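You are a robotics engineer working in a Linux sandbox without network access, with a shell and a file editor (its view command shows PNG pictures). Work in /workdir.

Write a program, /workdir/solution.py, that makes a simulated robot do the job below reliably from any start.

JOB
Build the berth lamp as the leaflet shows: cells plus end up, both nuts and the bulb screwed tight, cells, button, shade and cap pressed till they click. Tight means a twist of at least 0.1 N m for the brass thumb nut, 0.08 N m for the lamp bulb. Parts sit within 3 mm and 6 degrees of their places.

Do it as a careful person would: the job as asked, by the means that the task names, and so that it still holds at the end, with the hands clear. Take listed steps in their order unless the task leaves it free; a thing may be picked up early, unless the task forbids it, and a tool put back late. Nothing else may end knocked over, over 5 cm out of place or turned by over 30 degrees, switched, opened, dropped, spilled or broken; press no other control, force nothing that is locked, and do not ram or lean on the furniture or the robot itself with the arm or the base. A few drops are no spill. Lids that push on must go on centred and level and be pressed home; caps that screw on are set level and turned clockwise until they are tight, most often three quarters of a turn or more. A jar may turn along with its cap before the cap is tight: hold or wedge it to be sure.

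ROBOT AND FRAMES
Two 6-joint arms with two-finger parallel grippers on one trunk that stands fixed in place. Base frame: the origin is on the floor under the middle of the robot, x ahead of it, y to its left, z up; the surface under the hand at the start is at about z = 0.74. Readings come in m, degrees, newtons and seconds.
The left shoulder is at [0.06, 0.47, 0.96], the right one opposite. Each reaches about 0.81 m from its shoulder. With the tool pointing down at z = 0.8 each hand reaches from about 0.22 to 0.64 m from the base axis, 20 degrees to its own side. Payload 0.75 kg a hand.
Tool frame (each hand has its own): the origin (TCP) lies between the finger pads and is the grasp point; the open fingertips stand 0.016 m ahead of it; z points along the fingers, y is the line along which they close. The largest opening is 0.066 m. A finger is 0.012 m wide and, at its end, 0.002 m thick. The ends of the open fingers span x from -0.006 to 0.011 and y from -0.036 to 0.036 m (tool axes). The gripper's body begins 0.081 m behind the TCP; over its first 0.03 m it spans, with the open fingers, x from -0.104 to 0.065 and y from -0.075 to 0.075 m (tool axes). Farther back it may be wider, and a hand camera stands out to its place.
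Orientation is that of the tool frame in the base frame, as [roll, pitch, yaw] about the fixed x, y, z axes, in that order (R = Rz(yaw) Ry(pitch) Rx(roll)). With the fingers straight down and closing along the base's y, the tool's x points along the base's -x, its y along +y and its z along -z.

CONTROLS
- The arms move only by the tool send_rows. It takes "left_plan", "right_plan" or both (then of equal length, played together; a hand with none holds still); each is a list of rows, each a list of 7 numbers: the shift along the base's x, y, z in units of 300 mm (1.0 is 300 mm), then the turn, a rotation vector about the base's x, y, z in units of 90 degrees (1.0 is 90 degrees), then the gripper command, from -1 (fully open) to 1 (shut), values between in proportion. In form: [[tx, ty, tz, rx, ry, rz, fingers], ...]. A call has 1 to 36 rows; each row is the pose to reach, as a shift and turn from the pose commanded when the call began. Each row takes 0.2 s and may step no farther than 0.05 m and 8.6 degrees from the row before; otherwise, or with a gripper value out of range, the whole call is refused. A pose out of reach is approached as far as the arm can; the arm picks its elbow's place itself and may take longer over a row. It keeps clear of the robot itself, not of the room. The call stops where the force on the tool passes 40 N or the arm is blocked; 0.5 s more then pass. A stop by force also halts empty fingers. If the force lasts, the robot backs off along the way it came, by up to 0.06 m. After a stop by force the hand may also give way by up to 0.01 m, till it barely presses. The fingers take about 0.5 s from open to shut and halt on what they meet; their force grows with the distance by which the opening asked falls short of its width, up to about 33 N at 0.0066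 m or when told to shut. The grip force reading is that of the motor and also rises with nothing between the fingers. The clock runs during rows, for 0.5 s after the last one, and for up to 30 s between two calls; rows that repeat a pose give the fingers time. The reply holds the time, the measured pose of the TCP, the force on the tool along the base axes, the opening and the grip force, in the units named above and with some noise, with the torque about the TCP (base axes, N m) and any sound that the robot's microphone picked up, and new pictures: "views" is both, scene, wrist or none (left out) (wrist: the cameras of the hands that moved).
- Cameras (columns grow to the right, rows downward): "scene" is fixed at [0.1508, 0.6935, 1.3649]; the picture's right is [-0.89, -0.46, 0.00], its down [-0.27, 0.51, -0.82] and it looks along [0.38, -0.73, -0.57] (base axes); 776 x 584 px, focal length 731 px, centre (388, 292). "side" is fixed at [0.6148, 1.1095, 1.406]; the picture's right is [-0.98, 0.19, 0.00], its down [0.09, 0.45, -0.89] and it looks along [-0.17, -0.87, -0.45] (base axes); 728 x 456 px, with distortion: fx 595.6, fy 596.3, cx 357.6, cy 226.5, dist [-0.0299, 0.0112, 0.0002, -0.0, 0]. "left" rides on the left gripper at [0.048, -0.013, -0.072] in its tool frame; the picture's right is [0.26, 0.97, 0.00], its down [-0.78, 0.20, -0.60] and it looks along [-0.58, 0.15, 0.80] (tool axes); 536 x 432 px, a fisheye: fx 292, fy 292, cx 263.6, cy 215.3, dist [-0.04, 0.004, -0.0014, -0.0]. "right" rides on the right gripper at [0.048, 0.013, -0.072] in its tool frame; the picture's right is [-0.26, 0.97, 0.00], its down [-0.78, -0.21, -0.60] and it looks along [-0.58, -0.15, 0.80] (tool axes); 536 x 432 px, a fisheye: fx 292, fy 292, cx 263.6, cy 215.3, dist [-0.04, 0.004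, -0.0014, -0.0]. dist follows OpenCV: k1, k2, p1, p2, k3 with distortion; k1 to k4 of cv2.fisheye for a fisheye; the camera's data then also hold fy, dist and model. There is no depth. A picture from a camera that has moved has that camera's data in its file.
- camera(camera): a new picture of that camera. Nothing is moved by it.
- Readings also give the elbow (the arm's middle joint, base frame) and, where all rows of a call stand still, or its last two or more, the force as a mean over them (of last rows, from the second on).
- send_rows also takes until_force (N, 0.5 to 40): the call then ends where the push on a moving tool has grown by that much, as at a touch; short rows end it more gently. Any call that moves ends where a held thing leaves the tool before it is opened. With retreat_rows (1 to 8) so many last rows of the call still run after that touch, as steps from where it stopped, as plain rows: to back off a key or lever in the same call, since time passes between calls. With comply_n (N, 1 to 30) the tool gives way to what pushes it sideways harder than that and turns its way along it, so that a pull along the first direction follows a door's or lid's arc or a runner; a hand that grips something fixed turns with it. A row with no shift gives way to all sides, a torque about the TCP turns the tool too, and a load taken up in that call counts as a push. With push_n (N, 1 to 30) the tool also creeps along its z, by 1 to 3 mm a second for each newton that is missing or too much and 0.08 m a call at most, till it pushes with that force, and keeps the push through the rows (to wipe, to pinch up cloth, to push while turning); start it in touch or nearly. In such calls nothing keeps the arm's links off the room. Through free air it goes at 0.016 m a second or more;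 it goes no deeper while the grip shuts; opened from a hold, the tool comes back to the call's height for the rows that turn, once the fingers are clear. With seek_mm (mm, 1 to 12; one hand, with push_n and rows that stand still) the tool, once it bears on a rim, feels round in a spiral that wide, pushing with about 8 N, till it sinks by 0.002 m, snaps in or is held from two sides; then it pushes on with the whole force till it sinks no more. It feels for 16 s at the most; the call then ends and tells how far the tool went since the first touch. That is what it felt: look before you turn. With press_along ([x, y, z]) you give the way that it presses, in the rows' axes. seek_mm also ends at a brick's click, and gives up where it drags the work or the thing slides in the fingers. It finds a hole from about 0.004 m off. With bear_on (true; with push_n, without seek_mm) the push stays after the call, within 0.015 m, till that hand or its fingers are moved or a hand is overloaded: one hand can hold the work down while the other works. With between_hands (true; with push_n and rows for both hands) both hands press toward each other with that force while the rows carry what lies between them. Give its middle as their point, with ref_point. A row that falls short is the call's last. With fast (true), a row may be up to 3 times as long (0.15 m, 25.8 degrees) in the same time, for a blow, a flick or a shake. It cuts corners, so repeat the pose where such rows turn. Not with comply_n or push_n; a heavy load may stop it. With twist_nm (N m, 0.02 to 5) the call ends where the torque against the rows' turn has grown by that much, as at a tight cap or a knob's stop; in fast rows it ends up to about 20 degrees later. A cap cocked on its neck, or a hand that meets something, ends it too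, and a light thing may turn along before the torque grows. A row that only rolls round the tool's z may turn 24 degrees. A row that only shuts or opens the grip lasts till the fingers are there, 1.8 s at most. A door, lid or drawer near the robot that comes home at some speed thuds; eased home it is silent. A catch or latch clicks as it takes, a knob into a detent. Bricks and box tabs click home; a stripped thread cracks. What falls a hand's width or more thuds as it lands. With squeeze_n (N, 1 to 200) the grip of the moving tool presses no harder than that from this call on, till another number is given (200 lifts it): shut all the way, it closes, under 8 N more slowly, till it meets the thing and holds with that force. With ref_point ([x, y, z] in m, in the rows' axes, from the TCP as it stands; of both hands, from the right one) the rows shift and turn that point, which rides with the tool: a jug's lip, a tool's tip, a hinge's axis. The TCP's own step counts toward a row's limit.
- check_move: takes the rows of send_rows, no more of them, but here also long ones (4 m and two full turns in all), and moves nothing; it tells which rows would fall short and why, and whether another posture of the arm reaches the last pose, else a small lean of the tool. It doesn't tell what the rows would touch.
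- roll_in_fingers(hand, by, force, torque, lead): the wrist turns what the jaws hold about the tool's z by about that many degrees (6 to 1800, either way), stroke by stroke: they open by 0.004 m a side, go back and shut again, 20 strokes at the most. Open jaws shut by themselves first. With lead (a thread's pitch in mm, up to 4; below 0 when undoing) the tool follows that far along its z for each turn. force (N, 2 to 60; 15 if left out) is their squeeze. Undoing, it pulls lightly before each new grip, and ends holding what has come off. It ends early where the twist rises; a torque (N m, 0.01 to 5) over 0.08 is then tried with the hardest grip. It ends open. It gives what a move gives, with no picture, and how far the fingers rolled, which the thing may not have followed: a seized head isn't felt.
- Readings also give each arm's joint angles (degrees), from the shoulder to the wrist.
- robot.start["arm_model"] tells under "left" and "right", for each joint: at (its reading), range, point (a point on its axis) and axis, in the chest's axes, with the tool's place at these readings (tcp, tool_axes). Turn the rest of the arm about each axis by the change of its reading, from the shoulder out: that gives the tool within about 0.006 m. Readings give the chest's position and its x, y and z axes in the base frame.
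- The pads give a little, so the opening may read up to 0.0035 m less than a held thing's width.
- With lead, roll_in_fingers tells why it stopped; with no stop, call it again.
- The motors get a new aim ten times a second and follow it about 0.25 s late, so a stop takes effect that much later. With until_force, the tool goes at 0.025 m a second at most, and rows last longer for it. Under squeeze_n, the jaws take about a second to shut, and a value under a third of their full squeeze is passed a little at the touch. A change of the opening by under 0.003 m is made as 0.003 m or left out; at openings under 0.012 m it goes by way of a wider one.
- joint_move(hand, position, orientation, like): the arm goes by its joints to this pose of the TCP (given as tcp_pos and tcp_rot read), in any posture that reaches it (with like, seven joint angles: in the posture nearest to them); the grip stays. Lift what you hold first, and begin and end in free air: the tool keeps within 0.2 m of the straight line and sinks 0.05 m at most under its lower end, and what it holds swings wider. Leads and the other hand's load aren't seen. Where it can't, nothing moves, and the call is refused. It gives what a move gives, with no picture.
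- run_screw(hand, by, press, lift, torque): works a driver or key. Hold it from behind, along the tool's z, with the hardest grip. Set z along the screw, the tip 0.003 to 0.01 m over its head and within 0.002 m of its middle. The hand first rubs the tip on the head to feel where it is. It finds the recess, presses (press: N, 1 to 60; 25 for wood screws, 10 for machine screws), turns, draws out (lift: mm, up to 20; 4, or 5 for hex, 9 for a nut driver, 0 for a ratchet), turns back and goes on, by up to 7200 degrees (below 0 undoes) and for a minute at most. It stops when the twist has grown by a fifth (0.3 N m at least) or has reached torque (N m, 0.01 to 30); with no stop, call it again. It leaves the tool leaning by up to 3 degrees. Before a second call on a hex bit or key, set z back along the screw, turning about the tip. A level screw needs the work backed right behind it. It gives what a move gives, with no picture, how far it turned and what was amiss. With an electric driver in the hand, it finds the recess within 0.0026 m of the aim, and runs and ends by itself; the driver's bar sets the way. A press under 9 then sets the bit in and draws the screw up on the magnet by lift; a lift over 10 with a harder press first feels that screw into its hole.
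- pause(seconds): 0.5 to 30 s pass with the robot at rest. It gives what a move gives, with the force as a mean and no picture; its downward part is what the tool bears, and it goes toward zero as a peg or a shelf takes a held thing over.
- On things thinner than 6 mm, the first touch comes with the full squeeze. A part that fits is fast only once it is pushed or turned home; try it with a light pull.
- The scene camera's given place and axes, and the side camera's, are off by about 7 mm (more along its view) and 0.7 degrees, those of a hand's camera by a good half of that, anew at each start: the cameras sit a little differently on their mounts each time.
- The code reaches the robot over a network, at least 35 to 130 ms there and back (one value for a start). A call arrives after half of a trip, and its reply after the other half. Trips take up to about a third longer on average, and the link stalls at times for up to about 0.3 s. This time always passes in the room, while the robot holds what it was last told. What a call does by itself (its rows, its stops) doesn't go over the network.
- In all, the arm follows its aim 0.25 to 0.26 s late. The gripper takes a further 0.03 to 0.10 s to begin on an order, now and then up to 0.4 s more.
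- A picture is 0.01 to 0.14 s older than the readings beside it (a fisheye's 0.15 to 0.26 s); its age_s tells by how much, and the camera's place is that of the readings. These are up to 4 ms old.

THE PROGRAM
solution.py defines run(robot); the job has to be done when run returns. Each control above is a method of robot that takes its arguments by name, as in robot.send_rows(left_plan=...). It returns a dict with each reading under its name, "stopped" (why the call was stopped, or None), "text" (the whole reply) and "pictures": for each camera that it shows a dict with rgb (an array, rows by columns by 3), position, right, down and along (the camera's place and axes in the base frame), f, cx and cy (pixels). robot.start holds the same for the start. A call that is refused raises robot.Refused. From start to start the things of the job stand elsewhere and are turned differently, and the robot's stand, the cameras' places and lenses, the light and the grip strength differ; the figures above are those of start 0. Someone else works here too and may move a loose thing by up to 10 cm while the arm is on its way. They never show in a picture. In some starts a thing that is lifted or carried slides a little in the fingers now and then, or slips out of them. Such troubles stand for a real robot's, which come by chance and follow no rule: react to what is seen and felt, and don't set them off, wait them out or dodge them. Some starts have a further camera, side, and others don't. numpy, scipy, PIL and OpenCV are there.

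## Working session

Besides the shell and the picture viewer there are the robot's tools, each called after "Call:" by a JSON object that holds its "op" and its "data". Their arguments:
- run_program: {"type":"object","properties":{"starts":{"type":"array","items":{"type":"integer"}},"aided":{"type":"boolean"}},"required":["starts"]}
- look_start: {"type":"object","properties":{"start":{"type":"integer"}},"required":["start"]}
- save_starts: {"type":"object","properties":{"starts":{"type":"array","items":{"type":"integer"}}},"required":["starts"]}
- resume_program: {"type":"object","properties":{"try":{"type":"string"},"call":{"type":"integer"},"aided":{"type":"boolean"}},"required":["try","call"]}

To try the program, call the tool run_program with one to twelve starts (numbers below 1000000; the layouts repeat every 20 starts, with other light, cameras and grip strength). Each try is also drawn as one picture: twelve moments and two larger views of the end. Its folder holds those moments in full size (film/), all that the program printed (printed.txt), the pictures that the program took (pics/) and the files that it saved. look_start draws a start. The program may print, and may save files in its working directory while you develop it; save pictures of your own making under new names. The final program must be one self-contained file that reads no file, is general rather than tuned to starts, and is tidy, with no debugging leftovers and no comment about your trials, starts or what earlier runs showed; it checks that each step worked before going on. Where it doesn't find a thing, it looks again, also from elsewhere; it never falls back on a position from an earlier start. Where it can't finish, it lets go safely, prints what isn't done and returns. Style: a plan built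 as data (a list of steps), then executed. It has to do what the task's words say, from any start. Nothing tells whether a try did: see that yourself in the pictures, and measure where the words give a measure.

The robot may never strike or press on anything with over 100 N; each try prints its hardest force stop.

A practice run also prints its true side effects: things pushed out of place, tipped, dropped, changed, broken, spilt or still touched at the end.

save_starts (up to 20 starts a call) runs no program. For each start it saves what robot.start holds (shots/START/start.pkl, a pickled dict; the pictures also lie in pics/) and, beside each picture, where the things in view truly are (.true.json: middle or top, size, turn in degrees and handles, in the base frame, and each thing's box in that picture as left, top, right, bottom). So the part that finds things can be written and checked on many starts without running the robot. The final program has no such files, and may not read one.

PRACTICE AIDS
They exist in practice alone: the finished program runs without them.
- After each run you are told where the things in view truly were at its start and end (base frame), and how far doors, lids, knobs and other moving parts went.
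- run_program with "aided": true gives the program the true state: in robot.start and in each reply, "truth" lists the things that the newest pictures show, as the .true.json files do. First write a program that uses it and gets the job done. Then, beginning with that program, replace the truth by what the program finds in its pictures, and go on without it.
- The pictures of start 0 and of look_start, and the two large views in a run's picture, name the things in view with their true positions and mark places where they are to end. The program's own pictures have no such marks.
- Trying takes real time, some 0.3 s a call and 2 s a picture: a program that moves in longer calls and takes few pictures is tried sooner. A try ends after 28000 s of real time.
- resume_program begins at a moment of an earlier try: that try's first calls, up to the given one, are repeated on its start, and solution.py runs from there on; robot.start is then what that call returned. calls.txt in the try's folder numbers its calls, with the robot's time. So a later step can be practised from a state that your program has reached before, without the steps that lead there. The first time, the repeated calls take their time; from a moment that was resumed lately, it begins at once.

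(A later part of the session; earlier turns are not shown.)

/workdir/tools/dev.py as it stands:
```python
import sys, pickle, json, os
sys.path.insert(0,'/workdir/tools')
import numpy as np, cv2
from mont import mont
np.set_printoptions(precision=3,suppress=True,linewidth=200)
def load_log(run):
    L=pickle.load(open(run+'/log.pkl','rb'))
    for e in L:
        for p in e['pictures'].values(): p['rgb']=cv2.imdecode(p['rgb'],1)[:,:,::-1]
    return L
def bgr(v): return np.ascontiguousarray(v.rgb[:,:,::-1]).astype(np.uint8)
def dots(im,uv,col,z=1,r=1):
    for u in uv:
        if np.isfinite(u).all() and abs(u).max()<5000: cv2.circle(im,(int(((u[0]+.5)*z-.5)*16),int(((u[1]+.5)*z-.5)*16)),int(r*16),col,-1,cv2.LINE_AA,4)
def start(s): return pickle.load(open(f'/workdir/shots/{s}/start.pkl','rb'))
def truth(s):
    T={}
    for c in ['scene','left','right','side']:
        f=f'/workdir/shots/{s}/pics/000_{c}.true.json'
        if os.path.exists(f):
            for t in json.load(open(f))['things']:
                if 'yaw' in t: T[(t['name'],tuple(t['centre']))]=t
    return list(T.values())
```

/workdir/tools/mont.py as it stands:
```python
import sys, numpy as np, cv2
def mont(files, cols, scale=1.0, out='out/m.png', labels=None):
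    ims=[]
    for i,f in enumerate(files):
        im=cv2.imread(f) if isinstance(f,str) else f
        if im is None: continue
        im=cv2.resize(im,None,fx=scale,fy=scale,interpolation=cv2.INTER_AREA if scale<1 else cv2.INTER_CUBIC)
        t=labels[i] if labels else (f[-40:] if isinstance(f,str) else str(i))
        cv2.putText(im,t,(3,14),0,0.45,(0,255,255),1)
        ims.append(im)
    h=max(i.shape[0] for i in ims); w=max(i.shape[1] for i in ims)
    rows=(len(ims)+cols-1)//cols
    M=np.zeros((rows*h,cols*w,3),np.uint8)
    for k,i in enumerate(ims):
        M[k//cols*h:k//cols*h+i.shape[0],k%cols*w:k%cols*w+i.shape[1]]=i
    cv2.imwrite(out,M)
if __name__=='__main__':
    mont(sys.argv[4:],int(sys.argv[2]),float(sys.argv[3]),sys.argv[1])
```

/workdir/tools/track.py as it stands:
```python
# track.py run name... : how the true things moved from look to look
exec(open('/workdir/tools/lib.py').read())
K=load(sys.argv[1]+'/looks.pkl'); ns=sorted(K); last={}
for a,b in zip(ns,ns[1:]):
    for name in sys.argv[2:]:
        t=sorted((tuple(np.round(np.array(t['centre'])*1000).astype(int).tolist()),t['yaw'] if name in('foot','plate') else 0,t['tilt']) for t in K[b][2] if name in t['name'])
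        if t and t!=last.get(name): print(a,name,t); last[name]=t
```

```bash
cd /workdir; cat tools/fake.py; grep -n "CHECKPOINT" runs/013_start*/detail.txt
```

```text
"""Offline stand-in for the robot: for catching crashes and planner failures only."""
exec(open('/workdir/tools/lib.py').read())
import runpy, time
RGB={GREY:(135,139,135),MAT:(86,110,84),WOOD:(170,130,75),BLUE:(60,100,175),GREEN:(45,125,70),WHITE:(215,210,195),CREAM:(215,205,170),BRASS:(135,108,48),DARK:(32,33,30),STEEL:(118,114,102),HOLE:(30,28,22),ANY:(12,12,11)}
LUT=np.array([RGB[k] for k in range(12)],float)
NAMES = {'green cell': CELL, 'brass thumb nut': NUT, 'lamp bulb': BULB, 'dimmer button': BUTTON, 'shade cap': CAP, 'lamp shade': SHADE, 'contact plate': PLATE, 'lamp foot': FOOT}
class Refused(Exception): pass
class Fake:
    Refused=Refused
    def __init__(s,n,trouble=0):
        s.rng=np.random.default_rng(n); s.start=dict(start(n%20)); s.t=0; s.n=0; s.trouble=trouble
        T=truth(n%20 if n%20!=15 else 0); s.start['truth']=T
        c=[t for t in T if t['name']=='lamp foot'][0]['centre']; o=np.array([c[0]+.02+(.05 if n%20==15 else 0),c[1],.752])
        s.board=Body(BOARD.solids,pose(o)); s.table=Body([block(2000,2000,-10,0,MAT)],pose([.7,0,TABLE_Z])); s.parts=[]
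        for t in T:
            k=NAMES.get(t['name'])
            if not k: continue
            x,y,z=t['centre']; x+=(.05 if n%20==15 else 0)
            if k is FOOT: P=pose(o-.005*EX)
            elif k is PLATE: P=pose([x,y,.752],about(2,12*DEG))
            else:
                R=about(2,s.rng.uniform(0,6.28))@about(1,round(t['tilt']/90)*np.pi/2)
                P=k.resting(R,x,y,.755 if k is CELL and t['tilt']<10 else s.floor([x,y]))
            s.parts.append(Part(k,P))
        s.arms={}
        for p in s.parts:
            p.seat=None
            if p.kind is BUTTON: p.solids=[rod(9.6,0,16,DARK,bores=[rod(3.5,0,11,ANY)])]
        for side in('left','right'):
            A=Arm(s,side); A.cmd=A.chain.forward(A.friction.aim(A.q)); A.true=copy.deepcopy(A.calibration); A.part=None; A.want=-1
            A.true.state=s.rng.multivariate_normal(np.zeros(30),A.true.covariance*.6); A.true.state[24:]=0; s.arms[side]=A
        s.foot=[p for p in s.parts if p.kind is FOOT][0]; s.sounds=[]
    def floor(s,p): return BOARD_Z if (np.abs(np.array(p[:2])-s.board.pose[:2,3])<BOARD_SIZE/2).all() else TABLE_Z
    def reply(s,**k):
        r={'time_s':s.t,'stopped':None,'text':' '.join(s.sounds),'pictures':{},'truth':s.start['truth'],**k}
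        if s.sounds: r['heard']=' '.join(s.sounds)
        s.sounds=[]
        for side,A in s.arms.items():
            T=A.chain.forward(A.q)
            r.update({side+'_tcp_pos':T[:3,3].round(4).tolist(),side+'_tcp_rot':Rotation.from_matrix(T[:3,:3]).as_euler('xyz',degrees=True).round(1).tolist(),side+'_joint angles':np.insert(A.q/DEG,2,0).round(1).tolist(),side+'_finger_gap':round(A.gap,4),side+'_contact_force':[0,0,0],side+'_torque':[0,0,0],side+'_grip_force':0})
        return r
    def step(s,A,grip):
        aim=A.chain.backward(A.cmd); lead=np.array([.2,1.3,.6,.15,.3,.25])*DEG
        rest=aim+Friction.SAG*gravity_load(aim); q=np.clip(A.q,rest-lead,rest+lead)
        A.q=q+(q!=A.q)*s.rng.normal(size=6)*Friction.SCATTER*.6
        if 'contact' in HOOKS: HOOKS['contact'](s,A)
        T=A.true.tool(A.q); want=(1-grip)/2*FULL_GAP
        if A.part is not None and want>A.gap+.002:
            p=A.part; A.part=None
            if 'release' in HOOKS: HOOKS['release'](s,A,p)
        if A.part is None and want<A.gap:
            for p in s.parts:
                pts=apply(inverse(T)@p.pose,skin(p.solids,3*MM)); pts=pts[(abs(pts[:,0]-.003)<.008)&(pts[:,2]>-.01)&(pts[:,2]<.0163)&(abs(pts[:,1])<A.gap/2+.001)]
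                if len(pts)>2 and np.ptp(pts[:,1])>want:
                    A.part=p; A.gap=np.ptp(pts[:,1]); A.hold=inverse(T)@p.pose
                    if p.seat is None: A.hold[1,3]-=(pts[:,1].max()+pts[:,1].min())/2
                    break
        if A.part is None: A.gap=want
        elif A.part.seat is None: A.part.pose=T@A.hold
        s.t+=.2
    def send_rows(s,left_plan=None,right_plan=None,views=None,**k):
        for side,plan in(('left',left_plan),('right',right_plan)):
            if plan is None: continue
            A=s.arms[side]; T0=A.cmd; assert 1<=len(plan)<=36
            for row in plan:
                T=nudged(T0,np.array(row[:6])*np.repeat([.3,90*DEG],3)); d=difference(T,A.cmd); assert norm(d[:3])<.0501 and norm(d[3:])<(24 if norm(d[:3])<1e-4 else 8.61)*DEG and abs(row[6])<=1,(d/U,row)
                A.cmd=T; s.step(A,row[6]); A.want=row[6]
        s.t+=.5; return s.reply()
    def joint_move(s,hand,position,orientation,like=None):
        A=s.arms[hand]; A.cmd=pose(position,Rotation.from_euler('xyz',orientation,degrees=True).as_matrix()); s.step(A,A.want); return s.reply()
    def pause(s,seconds): s.t+=seconds; return s.reply()
    def roll_in_fingers(s,**k): return HOOKS['roll'](s,**k)
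    def camera(s,camera):
        if camera=='scene': return {'pictures':{camera:s.start['pictures'][camera]}}
        A=s.arms[camera]; pic=dict(s.start['pictures'][camera]); v=View(pic); T=A.true.tool(A.q); v.pose=T@A.true.mount()
        px=np.mgrid[:432,:536][::-1].reshape(2,-1).T
        _,c,up,_,_=cast([s.table,s.board,*s.parts,Body(fingers(A.gap),T)],v.eye,v.rays(px))
        im=(LUT[c]*(0.8+0.2*np.clip(up,0,1))[:,None]).reshape(432,536,3)
        pic['rgb']=np.clip(cv2.GaussianBlur(im,(0,0),.7)+s.rng.normal(size=im.shape)*1.5,0,255).astype(np.uint8)
        s.n+=1; cv2.imwrite('last.png',pic['rgb'][:,:,::-1]); return {'pictures':{camera:pic}}
HOOKS={}
if os.path.exists('/workdir/tools/fake_hooks.py'): exec(open('/workdir/tools/fake_hooks.py').read())
if __name__=='__main__':
    n=int(sys.argv[1]); d='/workdir/out/fake%d'%n; os.makedirs(d,exist_ok=True); os.chdir(d); t=time.time()
    f=Fake(n,*map(float,sys.argv[2:])); runpy.run_path('/workdir/solution.py')['run'](f); print('fake time %.0f, pictures %d, real %.0f'%(f.t,f.n,time.time()-t))
runs/013_start0/detail.txt:36:[75 154s] CHECKPOINT foot
runs/013_start0/detail.txt:46:[90 185s] CHECKPOINT taken far cell
runs/013_start0/detail.txt:61:[119 224s] CHECKPOINT inserted far cell
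runs/013_start0/detail.txt:67:[127 235s] CHECKPOINT done far cell
runs/013_start0/detail.txt:77:[140 255s] CHECKPOINT taken middle cell
runs/013_start0/detail.txt:95:[166 294s] CHECKPOINT inserted middle cell
runs/013_start0/detail.txt:100:[173 304s] CHECKPOINT done middle cell
runs/013_start0/detail.txt:123:[207 366s] CHECKPOINT taken near cell
runs/013_start0/detail.txt:139:[242 416s] CHECKPOINT inserted near cell
runs/013_start0/detail.txt:145:[250 427s] CHECKPOINT done near cell
runs/013_start0/detail.txt:155:[264 447s] CHECKPOINT taken contact plate
runs/013_start0/detail.txt:170:[278 465s] CHECKPOINT inserted contact plate
runs/013_start0/detail.txt:173:[282 470s] CHECKPOINT done contact plate
runs/013_start0/detail.txt:196:[328 548s] CHECKPOINT taken left nut
runs/013_start0/detail.txt:210:[361 596s] CHECKPOINT inserted left nut
runs/013_start0/detail.txt:241:[378 909s] CHECKPOINT done left nut
runs/013_start0/detail.txt:265:[415 975s] CHECKPOINT taken right nut
runs/013_start0/detail.txt:278:[428 994s] CHECKPOINT inserted right nut
runs/013_start0/detail.txt:313:[447 1034s] CHECKPOINT done right nut
runs/013_start0/detail.txt:336:[483 1103s] CHECKPOINT taken bulb
runs/013_start0/detail.txt:350:[494 1121s] CHECKPOINT inserted bulb
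runs/013_start0/detail.txt:385:[513 1358s] CHECKPOINT done bulb
runs/013_start1/detail.txt:35:[75 159s] CHECKPOINT foot
runs/013_start1/detail.txt:45:[88 181s] CHECKPOINT taken far cell
runs/013_start1/detail.txt:73:[131 241s] CHECKPOINT inserted far cell
runs/013_start1/detail.txt:79:[139 252s] CHECKPOINT done far cell
runs/013_start1/detail.txt:89:[153 273s] CHECKPOINT taken middle cell
runs/013_start1/detail.txt:106:[189 327s] CHECKPOINT inserted middle cell
runs/013_start1/detail.txt:111:[196 336s] CHECKPOINT done middle cell
runs/013_start1/detail.txt:134:[231 402s] CHECKPOINT taken near cell
runs/013_start1/detail.txt:149:[265 453s] CHECKPOINT inserted near cell
runs/013_start1/detail.txt:155:[273 464s] CHECKPOINT done near cell
runs/013_start1/detail.txt:165:[286 485s] CHECKPOINT taken contact plate
runs/013_start1/detail.txt:181:[312 522s] CHECKPOINT inserted contact plate
runs/013_start1/detail.txt:184:[316 527s] CHECKPOINT done contact plate
runs/013_start1/detail.txt:207:[352 592s] CHECKPOINT taken left nut
runs/013_start1/detail.txt:220:[362 605s] CHECKPOINT inserted left nut
runs/013_start1/detail.txt:255:[381 935s] CHECKPOINT done left nut
runs/013_start1/detail.txt:291:[439 1038s] CHECKPOINT taken right nut
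runs/013_start1/detail.txt:305:[470 1085s] CHECKPOINT inserted right nut
runs/013_start1/detail.txt:340:[489 1133s] CHECKPOINT done right nut
runs/013_start1/detail.txt:363:[524 1204s] CHECKPOINT taken bulb
runs/013_start1/detail.txt:377:[557 1252s] CHECKPOINT inserted bulb
runs/013_start1/detail.txt:392:[566 1427s] CHECKPOINT done bulb
runs/013_start1/detail.txt:402:[580 1454s] CHECKPOINT taken button
runs/013_start1/detail.txt:417:[591 1471s] CHECKPOINT inserted button
runs/013_start2/detail.txt:23:[54 104s] CHECKPOINT foot
runs/013_start2/detail.txt:46:[88 168s] CHECKPOINT taken far cell
runs/013_start2/detail.txt:103:[195 304s] CHECKPOINT inserted far cell
runs/013_start2/detail.txt:109:[203 314s] CHECKPOINT done far cell
runs/013_start2/detail.txt:132:[237 377s] CHECKPOINT taken middle cell
runs/013_start2/detail.txt:150:[265 418s] CHECKPOINT inserted middle cell
runs/013_start2/detail.txt:155:[272 427s] CHECKPOINT done middle cell
runs/013_start2/detail.txt:178:[308 498s] CHECKPOINT taken near cell
runs/013_start2/detail.txt:193:[320 516s] CHECKPOINT inserted near cell
runs/013_start2/detail.txt:203:[341 545s] CHECKPOINT done near cell
runs/013_start2/detail.txt:213:[354 564s] CHECKPOINT taken contact plate
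runs/013_start2/detail.txt:229:[380 599s] CHECKPOINT inserted contact plate
runs/013_start2/detail.txt:232:[384 604s] CHECKPOINT done contact plate
runs/013_start2/detail.txt:255:[418 659s] CHECKPOINT taken left nut
runs/013_start2/detail.txt:269:[451 703s] CHECKPOINT inserted left nut
runs/013_start2/detail.txt:304:[470 972s] CHECKPOINT done left nut
runs/013_start2/detail.txt:327:[508 1039s] CHECKPOINT taken right nut
runs/013_start2/detail.txt:340:[530 1070s] CHECKPOINT inserted right nut
runs/013_start2/detail.txt:375:[549 1125s] CHECKPOINT done right nut
runs/013_start2/detail.txt:398:[586 1197s] CHECKPOINT taken bulb
runs/013_start2/detail.txt:412:[619 1244s] CHECKPOINT inserted bulb
runs/013_start2/detail.txt:431:[630 1429s] CHECKPOINT done bulb
runs/013_start2/detail.txt:467:[691 1542s] CHECKPOINT taken button
runs/013_start2/detail.txt:503:[758 1632s] CHECKPOINT inserted button
runs/013_start2/detail.txt:507:[764 1639s] CHECKPOINT done button
runs/013_start2/detail.txt:517:[777 1663s] CHECKPOINT taken shade
```

```bash
cd /workdir; sed -n 255,304p runs/013_start2/detail.txt | cut -c1-260; sed -n 517,600p runs/013_start2/detail.txt | cut -c1-200; cat runs/013_start2/printed.txt | tail -20
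```

```text
[418 659s] CHECKPOINT taken left nut
[420 663s]    look left share 0.69 [145. 154.] [193 239] corr [-0.02  0.23 -0.09  0.02 -0.08 -0.08] foot [330.65  11.96 740.08] 0.4
[420 663s]    load share 0.64 [53.] moved [-0.26  0.1  -0.13 -0.62  1.54  0.  ]
[422 665s]    look left share 0.69 [133. 163.] [163 265] corr [ 0.1  -0.22 -0.22  0.   -0.01 -0.  ] foot [330.57  12.17 740.15] 0.5
[422 665s]    load share 0.60 [46.] moved [ 0.43  0.01  0.49 -0.4   0.92  0.03]
[434 682s]    aim False tries 12 [ 0.22  0.03  0.    1.32 -0.13 -0.15]
[435 682s]    look left share 0.69 [134. 153.] [162 256] corr [-0.08 -0.04 -0.14  0.   -0.02  0.  ] foot [330.66  12.18 740.2 ] 0.5
[435 682s]    load share 0.63 [50.] moved [ 0.16  0.07  0.15 -0.14  0.64 -0.02]
[447 698s]    aim False tries 12 [ 0.34  0.11  0.    1.29  0.96 -0.15]
[448 700s]    sinking [-0.31  0.83 70.47]
[449 701s]    sinking [ 0.11  0.66 64.89]
[451 703s]    look left share 0.70 [106. 181.] [136 273] corr [ 0.02 -0.4   0.03  0.01  0.03  0.05] foot [330.46  12.65 740.19] 0.4
[451 703s]    load share 0.65 [55.] moved [-0.22  0.03  0.17 -0.36  0.79  0.02]
[451 703s]    sunk left nut [ 0.36 -0.59 64.7 ]
[451 703s] CHECKPOINT inserted left nut
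[452 746s] rolled left tcp [333.11  56.92 827.79] F [-3.1  4.8 -0.8] gap 48.5 {'fingers rolled': 360.0, 'strokes': 5}
[452 746s]     ['fingers rolled: 360.0', 'strokes: 5']
[453 746s]    look left share 0.59 [ 31. 217.] [ 35 382] corr [-0.68 -2.24  1.12 -0.13 -0.08 -0.08] foot [330.81  13.31 740.11] 0.3
[453 746s]     [(0, 40, 78, 0)]
[454 774s] rolled left tcp [330.04  56.71 828.53] F [-3.4  5.4 -0.1] gap 28.0 {'fingers rolled': 360.0, 'strokes': 3}
[454 774s]     ['fingers rolled: 360.0', 'strokes: 3']
[455 774s]    look left share 0.62 [ 22. 211.] [ 27 347] corr [ 0.14 -0.9   0.1  -0.03 -0.03  0.01] foot [330.65  14.48 740.07] 0.2
[455 774s]     [(0, 40, 77, 0)]
[456 842s] rolled left tcp [330.05  56.72 829.64] F [1.  0.5 1. ] gap 48.0 {'fingers rolled': 242.0, 'strokes': 7}
[456 842s]     ['fingers rolled: 242.0', 'strokes: 7']
[457 842s]    look left share 0.64 [ 18. 244.] [ 21 388] corr [-0.11 -0.09 -0.13  0.04 -0.02 -0.04] foot [330.84  14.52 740.13] 0.3
[457 842s]     [(-1, 40, 77, 0)]
[458 894s] rolled left tcp [333.39  55.02 832.81] F [0.  0.5 3.2] gap 65.3 {'stopped': 'the force on the tool changed by as much as was asked; the commanded pose is now the measured one', 'fingers rolled': 180.0, 'strokes': 2}
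[458 894s]     ['stopped: the force on the tool changed by as much as was asked; the commanded pose is now the measured one', 'fingers rolled: 180.0', 'strokes: 2']
[459 894s]    look left share 0.11 [21. 28.] [ 22 423] corr [0. 0. 0. 0. 0. 0.] foot [330.84  14.52 740.13] 0.3
[459 894s]     [(0, 40, 76, 0)]
[460 948s] rolled left tcp [338.65  50.61 832.14] F [-0.4 -0.1  4.6] gap 64.8 {'stopped': 'the force on the tool changed by as much as was asked; the commanded pose is now the measured one', 'fingers rolled': 149.0, 'strokes': 2}
[460 948s]     ['stopped: the force on the tool changed by as much as was asked; the commanded pose is now the measured one', 'fingers rolled: 149.0', 'strokes: 2']
[461 948s]    look left share 0.27 [47. 86.] [ 53 434] corr [-0.34  0.22  0.13  0.02  0.02 -0.01] foot [330.98  14.42 740.11] 0.3
[461 948s]     [(-7, 42, 76, 0)]
[462 964s] rolled left tcp [340.25  51.55 831.75] F [ 1.5 -1.   1.9] gap 0.0 {'stopped': 'the grip shut on nothing', 'fingers rolled': 8.0, 'strokes': 1}
[462 964s]     ['fingers rolled: 8.0', 'strokes: 1', 'stopped: the grip shut on nothing']
[463 964s]    look left share 0.30 [14. 64.] [ 27 229] corr [-0.37  0.16 -0.05  0.02  0.    0.02] foot [331.34  14.32 740.13] 0.3
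[463 964s]     [(-9, 43, 76, 0)]
[464 966s] rolled left tcp [339.95  51.93 831.43] F [-1.   2.2  1.3] gap 0.0 {'stopped': 'the jaws are shut, and hold nothing', 'fingers rolled': 0.0, 'strokes': 0}
[464 966s]     ['fingers rolled: 0.0', 'strokes: 0', 'stopped: the jaws are shut, and hold nothing']
[465 966s]    look left share 0.34 [12. 75.] [ 27 231] corr [-0.12  0.11  0.02  0.   -0.    0.02] foot [331.62  14.19 740.14] 0.3
[465 966s]     [(-9, 43, 76, 0)]
[466 968s] rolled left tcp [339.81  52.   831.48] F [-1.4  1.1  0. ] gap 0.0 {'stopped': 'the jaws are shut, and hold nothing', 'fingers rolled': 0.0, 'strokes': 0}
[466 968s]     ['fingers rolled: 0.0', 'strokes: 0', 'stopped: the jaws are shut, and hold nothing']
[467 968s]    look left share 0.38 [13. 86.] [ 27 231] corr [-0.07  0.05  0.06 -0.01 -0.01  0.02] foot [331.8   14.15 740.14] 0.3
[467 968s]     [(-9, 43, 76, 0)]
[470 972s]    look left share 0.51 [ 72. 100.] [ 86 252] corr [ 0.15 -0.1   0.04 -0.03 -0.05  0.05] foot [331.83  14.27 740.14] 0.3
[470 972s] left nut seen [-0.  -0.1 61.8] 0.12 [(-9, 43, 76, 0)]
[470 972s] CHECKPOINT done left nut
[777 1663s] CHECKPOINT taken shade
[779 1668s]    look right share 0.59 [37.  0.] [63  0] corr [-0.22 -0.01 -0.08 -0.    0.06 -0.  ] foot [335.73  13.36 740.15] 3.2
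[779 1668s]    load share 0.92 [303.] moved [ 0.02 -0.09 -0.01  0.06  0.02 -0.01]
[781 1674s]    look right share 0.78 [93.  9.] [117  13] corr [ 0.09 -0.02  0.03 -0.03  0.   -0.  ] foot [335.78  13.32 740.15] 3.2
[781 1674s]    load share 0.93 [325.] moved [-0.03 -0.01 -0.   -0.   -0.01 -0.  ]
[784 1679s]    aim True tries 3 [-0.18 -0.09  0.   -0.09  0.55  0.6 ]
[785 1679s]    look right share 0.81 [87.  9.] [108  11] corr [ 0.03  0.04 -0.01 -0.01  0.01  0.01] foot [335.75  13.27 740.15] 3.3
[785 1679s]    load share 0.93 [324.] moved [ 0.02 -0.    0.01 -0.    0.01 -0.  ]
[785 1679s]    aim True tries 0 [-0.13 -0.02  0.   -0.11  0.56  0.55]
[786 1680s]    sinking [ 0.89  1.19 25.37]
[788 1682s]    look right share 0.82 [94. 10.] [115  12] corr [ 0.01  0.01 -0.03 -0.02  0.01  0.01] foot [335.71  13.25 740.15] 3.3
[788 1682s]    load share 0.92 [321.] moved [ 0.09  0.06 -0.11 -0.02  0.04  0.01]
[788 1682s]    sunk shade [ 1.96  2.72 24.73]
[790 1684s]    look right share 0.78 [85. 17.] [113  18] corr [ 0.05 -0.06  0.05 -0.01 -0.01 -0.01] foot [335.74  13.28 740.15] 3.3
[790 1684s]    load share 0.93 [324.] moved [-0.24 -0.03  0.09  0.01 -0.12 -0.01]
[791 1686s]    aim True tries 1 [-0.26 -0.19  0.   -0.1   0.2   0.56]
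[792 1686s]    look right share 0.80 [89. 14.] [111  17] corr [ 0.01 -0.   -0.02 -0.01  0.01  0.  ] foot [335.72  13.27 740.14] 3.3
[792 1686s]    load share 0.92 [320.] moved [-0.01 -0.03  0.01  0.02 -0.   -0.01]
[792 1686s]    aim True tries 0 [-0.21 -0.18  0.   -0.1   0.19  0.54]
[793 1687s]    sinking [ 0.    0.25 25.12]
[795 1689s]    look right share 0.81 [95.  9.] [117  12] corr [-0.05  0.02 -0.   -0.01  0.02  0.02] foot [335.76  13.24 740.14] 3.3
[795 1689s]    load share 0.92 [320.] moved [-0.24 -0.17  0.02  0.07 -0.13 -0.03]
[795 1689s]    sunk shade [ 1.67  2.71 24.52]
[797 1691s]    look right share 0.78 [91. 14.] [117  18] corr [ 0.03 -0.02  0.02 -0.01 -0.    0.  ] foot [335.76  13.26 740.14] 3.3
[797 1691s]    load share 0.92 [321.] moved [ 0.12  0.21 -0.07 -0.1   0.06  0.04]
[800 1695s]    aim True tries 3 [ 0.03 -0.24  0.   -0.14  0.34 -0.77]
[801 1695s]    look right share 0.74 [90.  8.] [121  12] corr [ 0.03  0.    0.01 -0.01 -0.   -0.  ] foot [335.75  13.23 740.14] 3.3
[801 1695s]    load share 0.93 [323.] moved [ 0.02 -0.04 -0.01  0.02  0.   -0.01]
[802 1696s]    aim True tries 1 [ 0.15 -0.27  0.   -0.19  0.26 -0.52]
[803 1698s]    sinking [ 0.76  0.07 25.07]
[805 1700s]    look right share 0.75 [88.  9.] [117  13] corr [ 0.01  0.01  0.01 -0.   -0.   -0.02] foot [335.75  13.19 740.14] 3.4
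[805 1700s]    load share 0.91 [318.] moved [-0.04  0.13 -0.07 -0.06 -0.02  0.02]
[805 1700s]    sunk shade [ 1.63  2.66 24.67]
[807 1702s]    look right share 0.73 [82. 15.] [113  20] corr [ 0.06 -0.04  0.08  0.   -0.01 -0.02] foot [335.82  13.21 740.14] 3.4
[807 1702s]    load share 0.91 [317.] moved [-0.15  0.02  0.05 -0.01 -0.08  0.  ]
[819 1718s]    aim False tries 12 [ 0.1  -0.11  0.    0.4   1.    0.75]
[820 1718s]    look right share 0.84 [90. 13.] [109  13] corr [-0.   -0.02 -0.05 -0.01  0.01  0.01] foot [335.77  13.22 740.14] 3.4
[820 1718s]    load share 0.92 [318.] moved [-0.05 -0.02  0.02  0.01 -0.02 -0.  ]
[832 1734s]    aim False tries 12 [ 0.28 -0.33  0.    0.46  1.41 -0.25]
[833 1736s]    sinking [ 1.63  1.   26.01]
[834 1738s]    sinking [ 2.5   1.81 24.67]
[836 1740s]    look right share 0.81 [93. 12.] [117  13] corr [-0.02  0.03 -0.03 -0.01  0.01  0.  ] foot [335.75  13.17 740.14] 3.4
[836 1740s]    load share 0.92 [320.] moved [-0.47 -0.54  0.07  0.24 -0.24 -0.1 ]
[836 1740s]    sunk shade [ 3.12  2.4  24.71]
[838 1741s]    look right share 0.78 [87. 17.] [114  20] corr [-0.04  0.01 -0.03 -0.01  0.02  0.  ] foot [335.76  13.15 740.14] 3.5
[838 1741s]    load share 0.92 [319.] moved [-0.05  0.    0.03 -0.   -0.02  0.  ]
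[846 1752s]    aim True tries 8 [-0.14 -0.19  0.   -0.03  0.51  0.66]
[847 1752s]    look right share 0.79 [83. 14.] [106  17] corr [ 0.03  0.02 -0.03 -0.01 -0.    0.01] foot [335.69  13.12 740.14] 3.5
[847 1752s]    load share 0.92 [319.] moved [-0.  0.  0. -0. -0.  0.]
[847 1752s]    aim True tries 0 [-0.03 -0.13  0.   -0.02  0.5   0.64]
[848 1754s]    sinking [ 0.24  0.69 25.21]
[850 1756s]    look right share 0.78 [86. 12.] [112  13] corr [ 0.01  0.02  0.01 -0.01  0.   -0.  ] foot [335.68  13.08 740.13] 3.5
[850 1756s]    load share 0.91 [318.] moved [-0.11 -0.05 -0.01  0.03 -0.06 -0.01]
[850 1756s]    sunk shade [ 1.46  2.37 24.47]
[851 1758s] FAILED the shade did not go in
[851 1758s] cpu 48.315723866
[203 314s] far cell seen [0.1 0.  7.5] 0.80 [(26, 0, 33, 0)]
[272 427s] middle cell seen [0.2 0.  8. ] 0.87 [(0, 0, 33, 1), (26, 0, 33, 0)]
[341 545s] near cell seen [ 0.  -0.1  8. ] 0.72 [(0, 0, 33, 0), (26, 0, 33, 0)]
[384 604s] contact plate seen [ 0.5 -0.8 59. ] 0.87 [(1, -1, 68, 0)]
[470 972s] left nut seen [-0.  -0.1 61.8] 0.12 [(-9, 43, 76, 0)]
[549 1125s] right nut seen [-0.1 -0.  60.2] 0.23 [(-9, 43, 76, 0)]
[630 1429s] bulb seen [-0.3  0.2 69. ] 0.55 [(0, 2, 91, 0)]
[764 1639s] button seen [ 0.  0. 17.] 0.78 [(-77, -4, 26, 0)]
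[851 1758s] FAILED the shade did not go in
```

```bash
cd /workdir; cat tools/relook.py tools/fits.py tools/lib.py; ls runs/013_start2/pics | tail -30; ls runs/013_start2/film
```

```text
# relook.py run cols zoom box n... : replays look + fit_load with the present code
exec(open('/workdir/tools/lib.py').read())
import io
run=sys.argv[1]; K=load(run+'/looks.pkl'); R=Replay(run); z=float(sys.argv[3]); x,y,w,h=[int(int(a)*z) for a in sys.argv[4].split(',')]; ims=[];lab=[]
for n in map(int,sys.argv[5:]):
    b=_L(io.BytesIO(K[n][0])).load(); b.robot=R; R.n=n; arm=b.arms[K[n][1]=='right']
    v=b.picture(arm); f=b.register(v); s='%d reg %.2f %s/%s'%(n,f.share,f.hits.astype(int),f.edges)
    bodies=[b.foot]
    if arm.held:
        h0=arm.in_hand; g=b.fit_load(v,1.0,2.0); bodies.append(arm.held); v.riders=v.riders[:1]
        s+=' load %.2f'%g.share; print(s,'in hand',arm.in_hand[:3,3]/MM,arm.in_hand[:3,2]/DEG,'on foot',apply(inverse(b.foot.pose),arm.held.place)/MM,'sd',np.sqrt(np.diag(g.covariance(arm.held)))/U)
    else: print(s)
    ims.append(overlay(v,bodies,[o for o in b.others(arm) if o not in bodies],z)[y:y+h,x:x+w]); lab.append(s)
mont(ims,int(sys.argv[2]),1.0,'out/m.png',lab)
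# fits.py run cols zoom n1 n2 ... [box=x,y,w,h] : overlays of the last fit made after these calls
exec(open('/workdir/tools/lib.py').read())
run=sys.argv[1]; F=load(run+'/fits.pkl'); P=pics_of(run); ims=[];lab=[]
z=float(sys.argv[3]); box=[a for a in sys.argv[4:] if a.startswith('box=')]
for n in [a for a in sys.argv[4:] if not a.startswith('box=')]:
    raw=n.endswith('r'); n=int(n.rstrip('r'))
    fs=[f for f in F if f['n']==n]; v=View(picture(P[n]),fs[-1]['grey'] if fs else None)
    if raw or not fs: im=cv2.resize(np.clip(v.rgb[:,:,::-1]*1.25,0,255).astype(np.uint8),None,fx=z,fy=z,interpolation=cv2.INTER_CUBIC); f={'share':0}
    else:
        f=fs[-1]; v.pose=f['pose']; v.riders=[Body(*b) for b in f['riders']]
        im=overlay(v,[Body(*b) for b in f['bodies']],[Body(*b) for b in f['others']],z)
    if box: x,y,w,h=[int(int(a)*z) for a in box[0][4:].split(',')]; im=im[y:y+h,x:x+w]
    ims.append(im); lab.append('%d share %.2f'%(n,f['share']))
mont(ims,int(sys.argv[2]),1.0,'out/m.png',lab)
import sys, os, pickle, json, glob
sys.path.insert(0,'/workdir/tools')
import numpy as np, cv2
from mont import mont
from dev import dots, bgr, start, truth
_F=['a_geom','b_models','palette','c_view','d_arm','e_bench']+[os.path.basename(f)[:-3] for f in sorted(glob.glob('/workdir/src/[f-y]_*.py'))]
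exec(''.join(open('/workdir/src/%s.py'%f).read() for f in _F))
np.set_printoptions(precision=2,suppress=True,linewidth=200)
U=np.repeat([MM,DEG],3)
class _L(pickle.Unpickler):
    def persistent_load(s, name): return None if name == 'REC' else globals()[name]
def load(path): return _L(open(path,'rb')).load()
def picture(f):
    p=json.load(open(f[:-4]+'.json')); p['rgb']=cv2.imread(f)[:,:,::-1]; return p
def pics_of(run):
    """call number -> picture file, for camera calls"""
    L=pickle.load(open(run+'/log.pkl','rb'))
    files=sorted(f for f in glob.glob(run+'/pics/*.png') if not os.path.basename(f).startswith('000'))
    cams=[e for e in L if e['call']=='camera']
    return {e['n']:f for e,f in zip(cams,files)}
def overlay(view,bodies,others=(),z=1.5,gain=1.25):
    im=cv2.resize(np.clip(view.rgb[:,:,::-1]*gain,0,255).astype(np.uint8),None,fx=z,fy=z,interpolation=cv2.INTER_CUBIC)
    o=Outline(view,bodies,others,5.0)
    if len(o.owner):
        px=view.project(o.points()); off,tr=o.search(px,2,LENIENCE); good=(tr>.25)&(abs(off)<1)
        dots(im,px[good],(0,255,0),z,0.9); dots(im,px[~good],(0,0,255),z,0.9)
    return im
class Replay:
    def __init__(s,run):
        s.L={e['n']:e for e in pickle.load(open(run+'/log.pkl','rb'))}; s.P=pics_of(run); s.n=0
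        s.start=start(int(run.split('start')[-1])%20) if os.path.exists('/workdir/shots/%s/start.pkl'%run.split('start')[-1]) else None
    def camera(s,camera): return {'pictures':{camera:picture(s.P[s.n])}}
844_right.json
844_right.png
848_right.json
848_right.png
851_right.json
851_right.png
853_right.json
853_right.png
855_right.json
855_right.png
858_right.json
858_right.png
860_right.json
860_right.png
864_right.json
864_right.png
868_right.json
868_right.png
870_right.json
870_right.png
883_right.json
883_right.png
899_right.json
899_right.png
901_right.json
901_right.png
910_right.json
910_right.png
913_right.json
913_right.png
00_0s.png
01_58s.png
02_92s.png
03_152s.png
04_244s.png
05_373s.png
06_523s.png
07_746s.png
08_998s.png
09_1230s.png
10_1501s.png
11_1758s.png
```

```bash
cd /workdir; export OPENBLAS_NUM_THREADS=1; python tools/relook.py runs/013_start2 2 1.4 0,0,536,432 779 785 788 850
```

```text
779 reg 0.59 [37  0]/[63  0] load 0.92 in hand [ 45.71   0.94 124.18] [-19.96  -0.48 -53.71] on foot [ -2.18  -0.19 125.72] sd [0.31 0.3  0.11 0.14 0.15 1.49]
785 reg 0.81 [87  9]/[108  11] load 0.93 in hand [ 45.7    0.93 124.19] [-19.96  -0.48 -53.71] on foot [ 0.9   1.41 28.31] sd [0.21 0.28 0.09 0.13 0.11 1.49]
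788 reg 0.82 [94 10]/[115  12] load 0.92 in hand [ 45.8    0.99 124.08] [-20.    -0.51 -53.69] on foot [ 1.96  2.72 24.73] sd [0.21 0.28 0.09 0.13 0.11 1.49]
850 reg 0.78 [86 12]/[112  13] load 0.91 in hand [ 44.57   0.45 124.19] [-19.4   -0.26 -53.91] on foot [ 1.46  2.37 24.47] sd [0.2  0.29 0.09 0.14 0.11 1.49]
```

View /workdir/out/m.png

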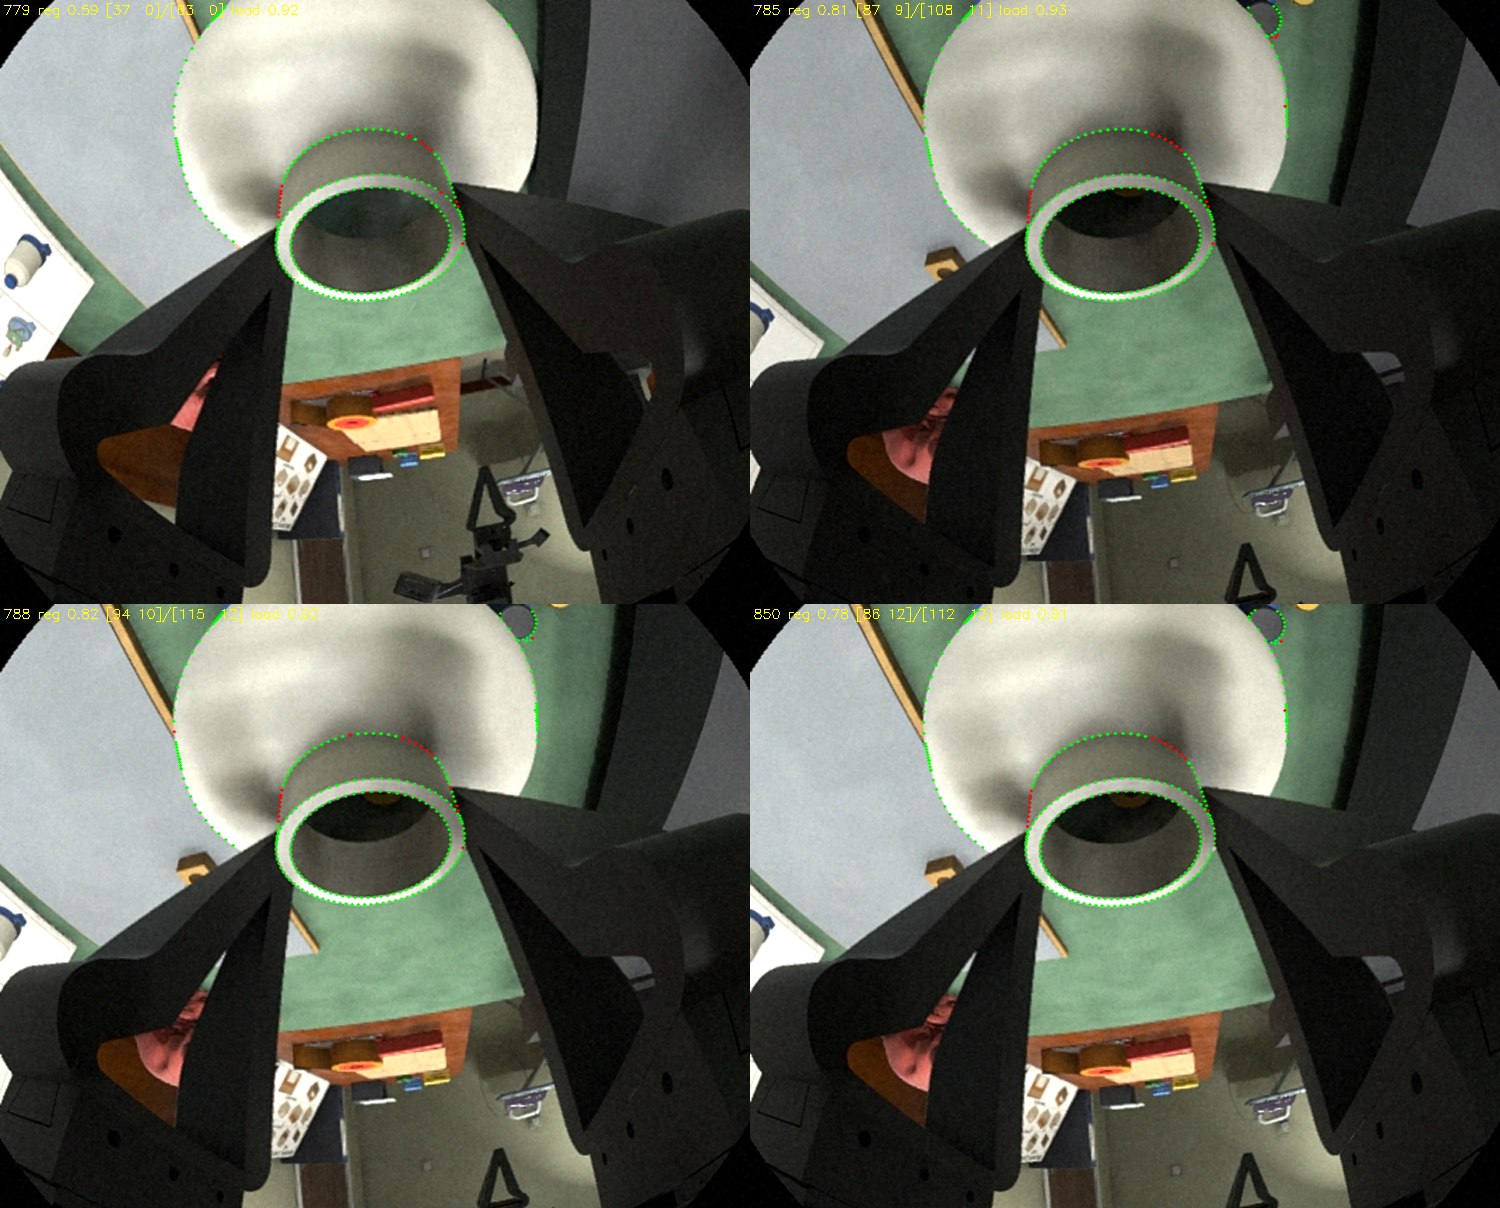

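```bash
cd /workdir; ls runs/013_start2/; python -c "
import cv2
im=cv2.imread('runs/013_start2/film/11_1758s.png'); print(im.shape)
im=cv2.imread('runs/013_start2/film.png'); print(im.shape)
"; grep -n "foot \[" runs/013_start2/detail.txt | awk 'NR%6==0' | tail -25 | sed 's/corr.*foot/foot/' ; python tools/track.py runs/013_start2 foot | tail -20
```

```text
calls.txt
detail.txt
film
film.png
fits.pkl
log.pkl
looks.pkl
moves.pkl
pics
printed.txt
solution.py
state_195.pkl
state_203.pkl
state_237.pkl
state_265.pkl
state_272.pkl
state_308.pkl
state_320.pkl
state_341.pkl
state_354.pkl
state_380.pkl
state_384.pkl
state_418.pkl
state_451.pkl
state_470.pkl
state_508.pkl
state_530.pkl
state_54.pkl
state_549.pkl
state_586.pkl
state_619.pkl
state_630.pkl
state_691.pkl
state_758.pkl
state_764.pkl
state_777.pkl
state_88.pkl
(400, 640, 3)
(1000, 1280, 3)
37:[78 152s]    look left share 0.82 [147. 346.] [166 434] foot [330.44  12.48 739.96] 0.4
56:[120 212s]    look left share 0.91 [134. 455.] [164 484] foot [330.71  12.5  739.98] 0.2
76:[149 246s]    look left share 0.90 [115. 463.] [156 489] foot [330.69  12.36 740.05] 0.2
100:[195 304s]    look left share 0.91 [103. 496.] [134 521] foot [330.7   12.42 740.05] 0.2
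123:[227 361s]    look left share 0.86 [195. 408.] [211 490] foot [330.57  12.31 740.09] 0.2
147:[265 418s]    look left share 0.86 [ 51. 273.] [ 63 315] foot [330.58  12.21 740.11] 0.2
169:[298 484s]    look left share 0.80 [404.   4.] [503   4] foot [330.43  12.14 740.1 ] 0.2
190:[320 516s]    look left share 0.82 [ 58. 195.] [ 71 238] foot [330.33  12.19 740.07] 0.5
216:[358 570s]    look left share 0.85 [123. 141.] [155 154] foot [330.36  11.94 740.08] 0.4
240:[397 624s]    look left share 0.77 [191.   0.] [248   0] foot [330.44  12.17 740.09] 0.5
258:[422 665s]    look left share 0.69 [133. 163.] [163 265] foot [330.57  12.17 740.15] 0.5
284:[459 894s]    look left share 0.11 [21. 28.] [ 22 423] foot [330.84  14.52 740.13] 0.3
305:[474 978s]    look left share 0.64 [278. 173.] [417 293] foot [331.9   14.3  740.03] 0.3
325:[508 1039s]    look left share 0.68 [ 78. 104.] [ 86 180] foot [332.93  15.28 739.94] 0.3
347:[534 1108s]    look left share 0.59 [109. 162.] [122 335] foot [333.44  16.16 740.18] 0.4
371:[546 1122s]    look left share 0.59 [109. 163.] [122 338] foot [333.44  16.22 740.23] 0.5
389:[575 1181s]    look right share 0.73 [379. 296.] [441 490] foot [333.45  16.26 740.23] 0.6
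409:[619 1244s]    look right share 0.64 [215. 171.] [251 352] foot [333.46  16.99 740.2 ] 0.4
432:[634 1435s]    look right share 0.47 [89.  0.] [188   0] foot [334.61  16.11 740.2 ] 0.3
452:[670 1507s]    look right share 0.10 [1. 0.] [1 0] foot [334.81  15.79 740.02] 0.5
470:[696 1554s]    look right share 0.60 [  0. 142.] [  0 235] foot [335.51  13.8  739.87] 1.9
490:[746 1617s]    look right share 0.75 [  0. 164.] [  0 220] foot [335.68  13.44 740.06] 3.0
515:[777 1663s]    look right share 0.51 [27.  0.] [53  0] foot [335.73  13.36 740.15] 3.2
533:[792 1686s]    look right share 0.80 [89. 14.] [111  17] foot [335.72  13.27 740.14] 3.3
553:[820 1718s]    look right share 0.84 [90. 13.] [109  13] foot [335.77  13.22 740.14] 3.4
4 foot [((533, 30, 789), -90.0, 0)]
31 foot [((302, 16, 777), -90.0, 0)]
435 foot [((301, 17, 777), -91.0, 0)]
451 foot [((303, 21, 777), -90.0, 0)]
453 foot [((302, 23, 777), -89.0, 0)]
455 foot [((303, 23, 777), -89.0, 0)]
457 foot [((312, 18, 777), -90.0, 0)]
459 foot [((307, 17, 777), -81.0, 0)]
461 foot [((306, 17, 777), -78.0, 0)]
619 foot [((307, 18, 777), -80.0, 0)]
625 foot [((308, 14, 777), -87.0, 0)]
709 foot [((308, 15, 777), -87.0, 0)]
```

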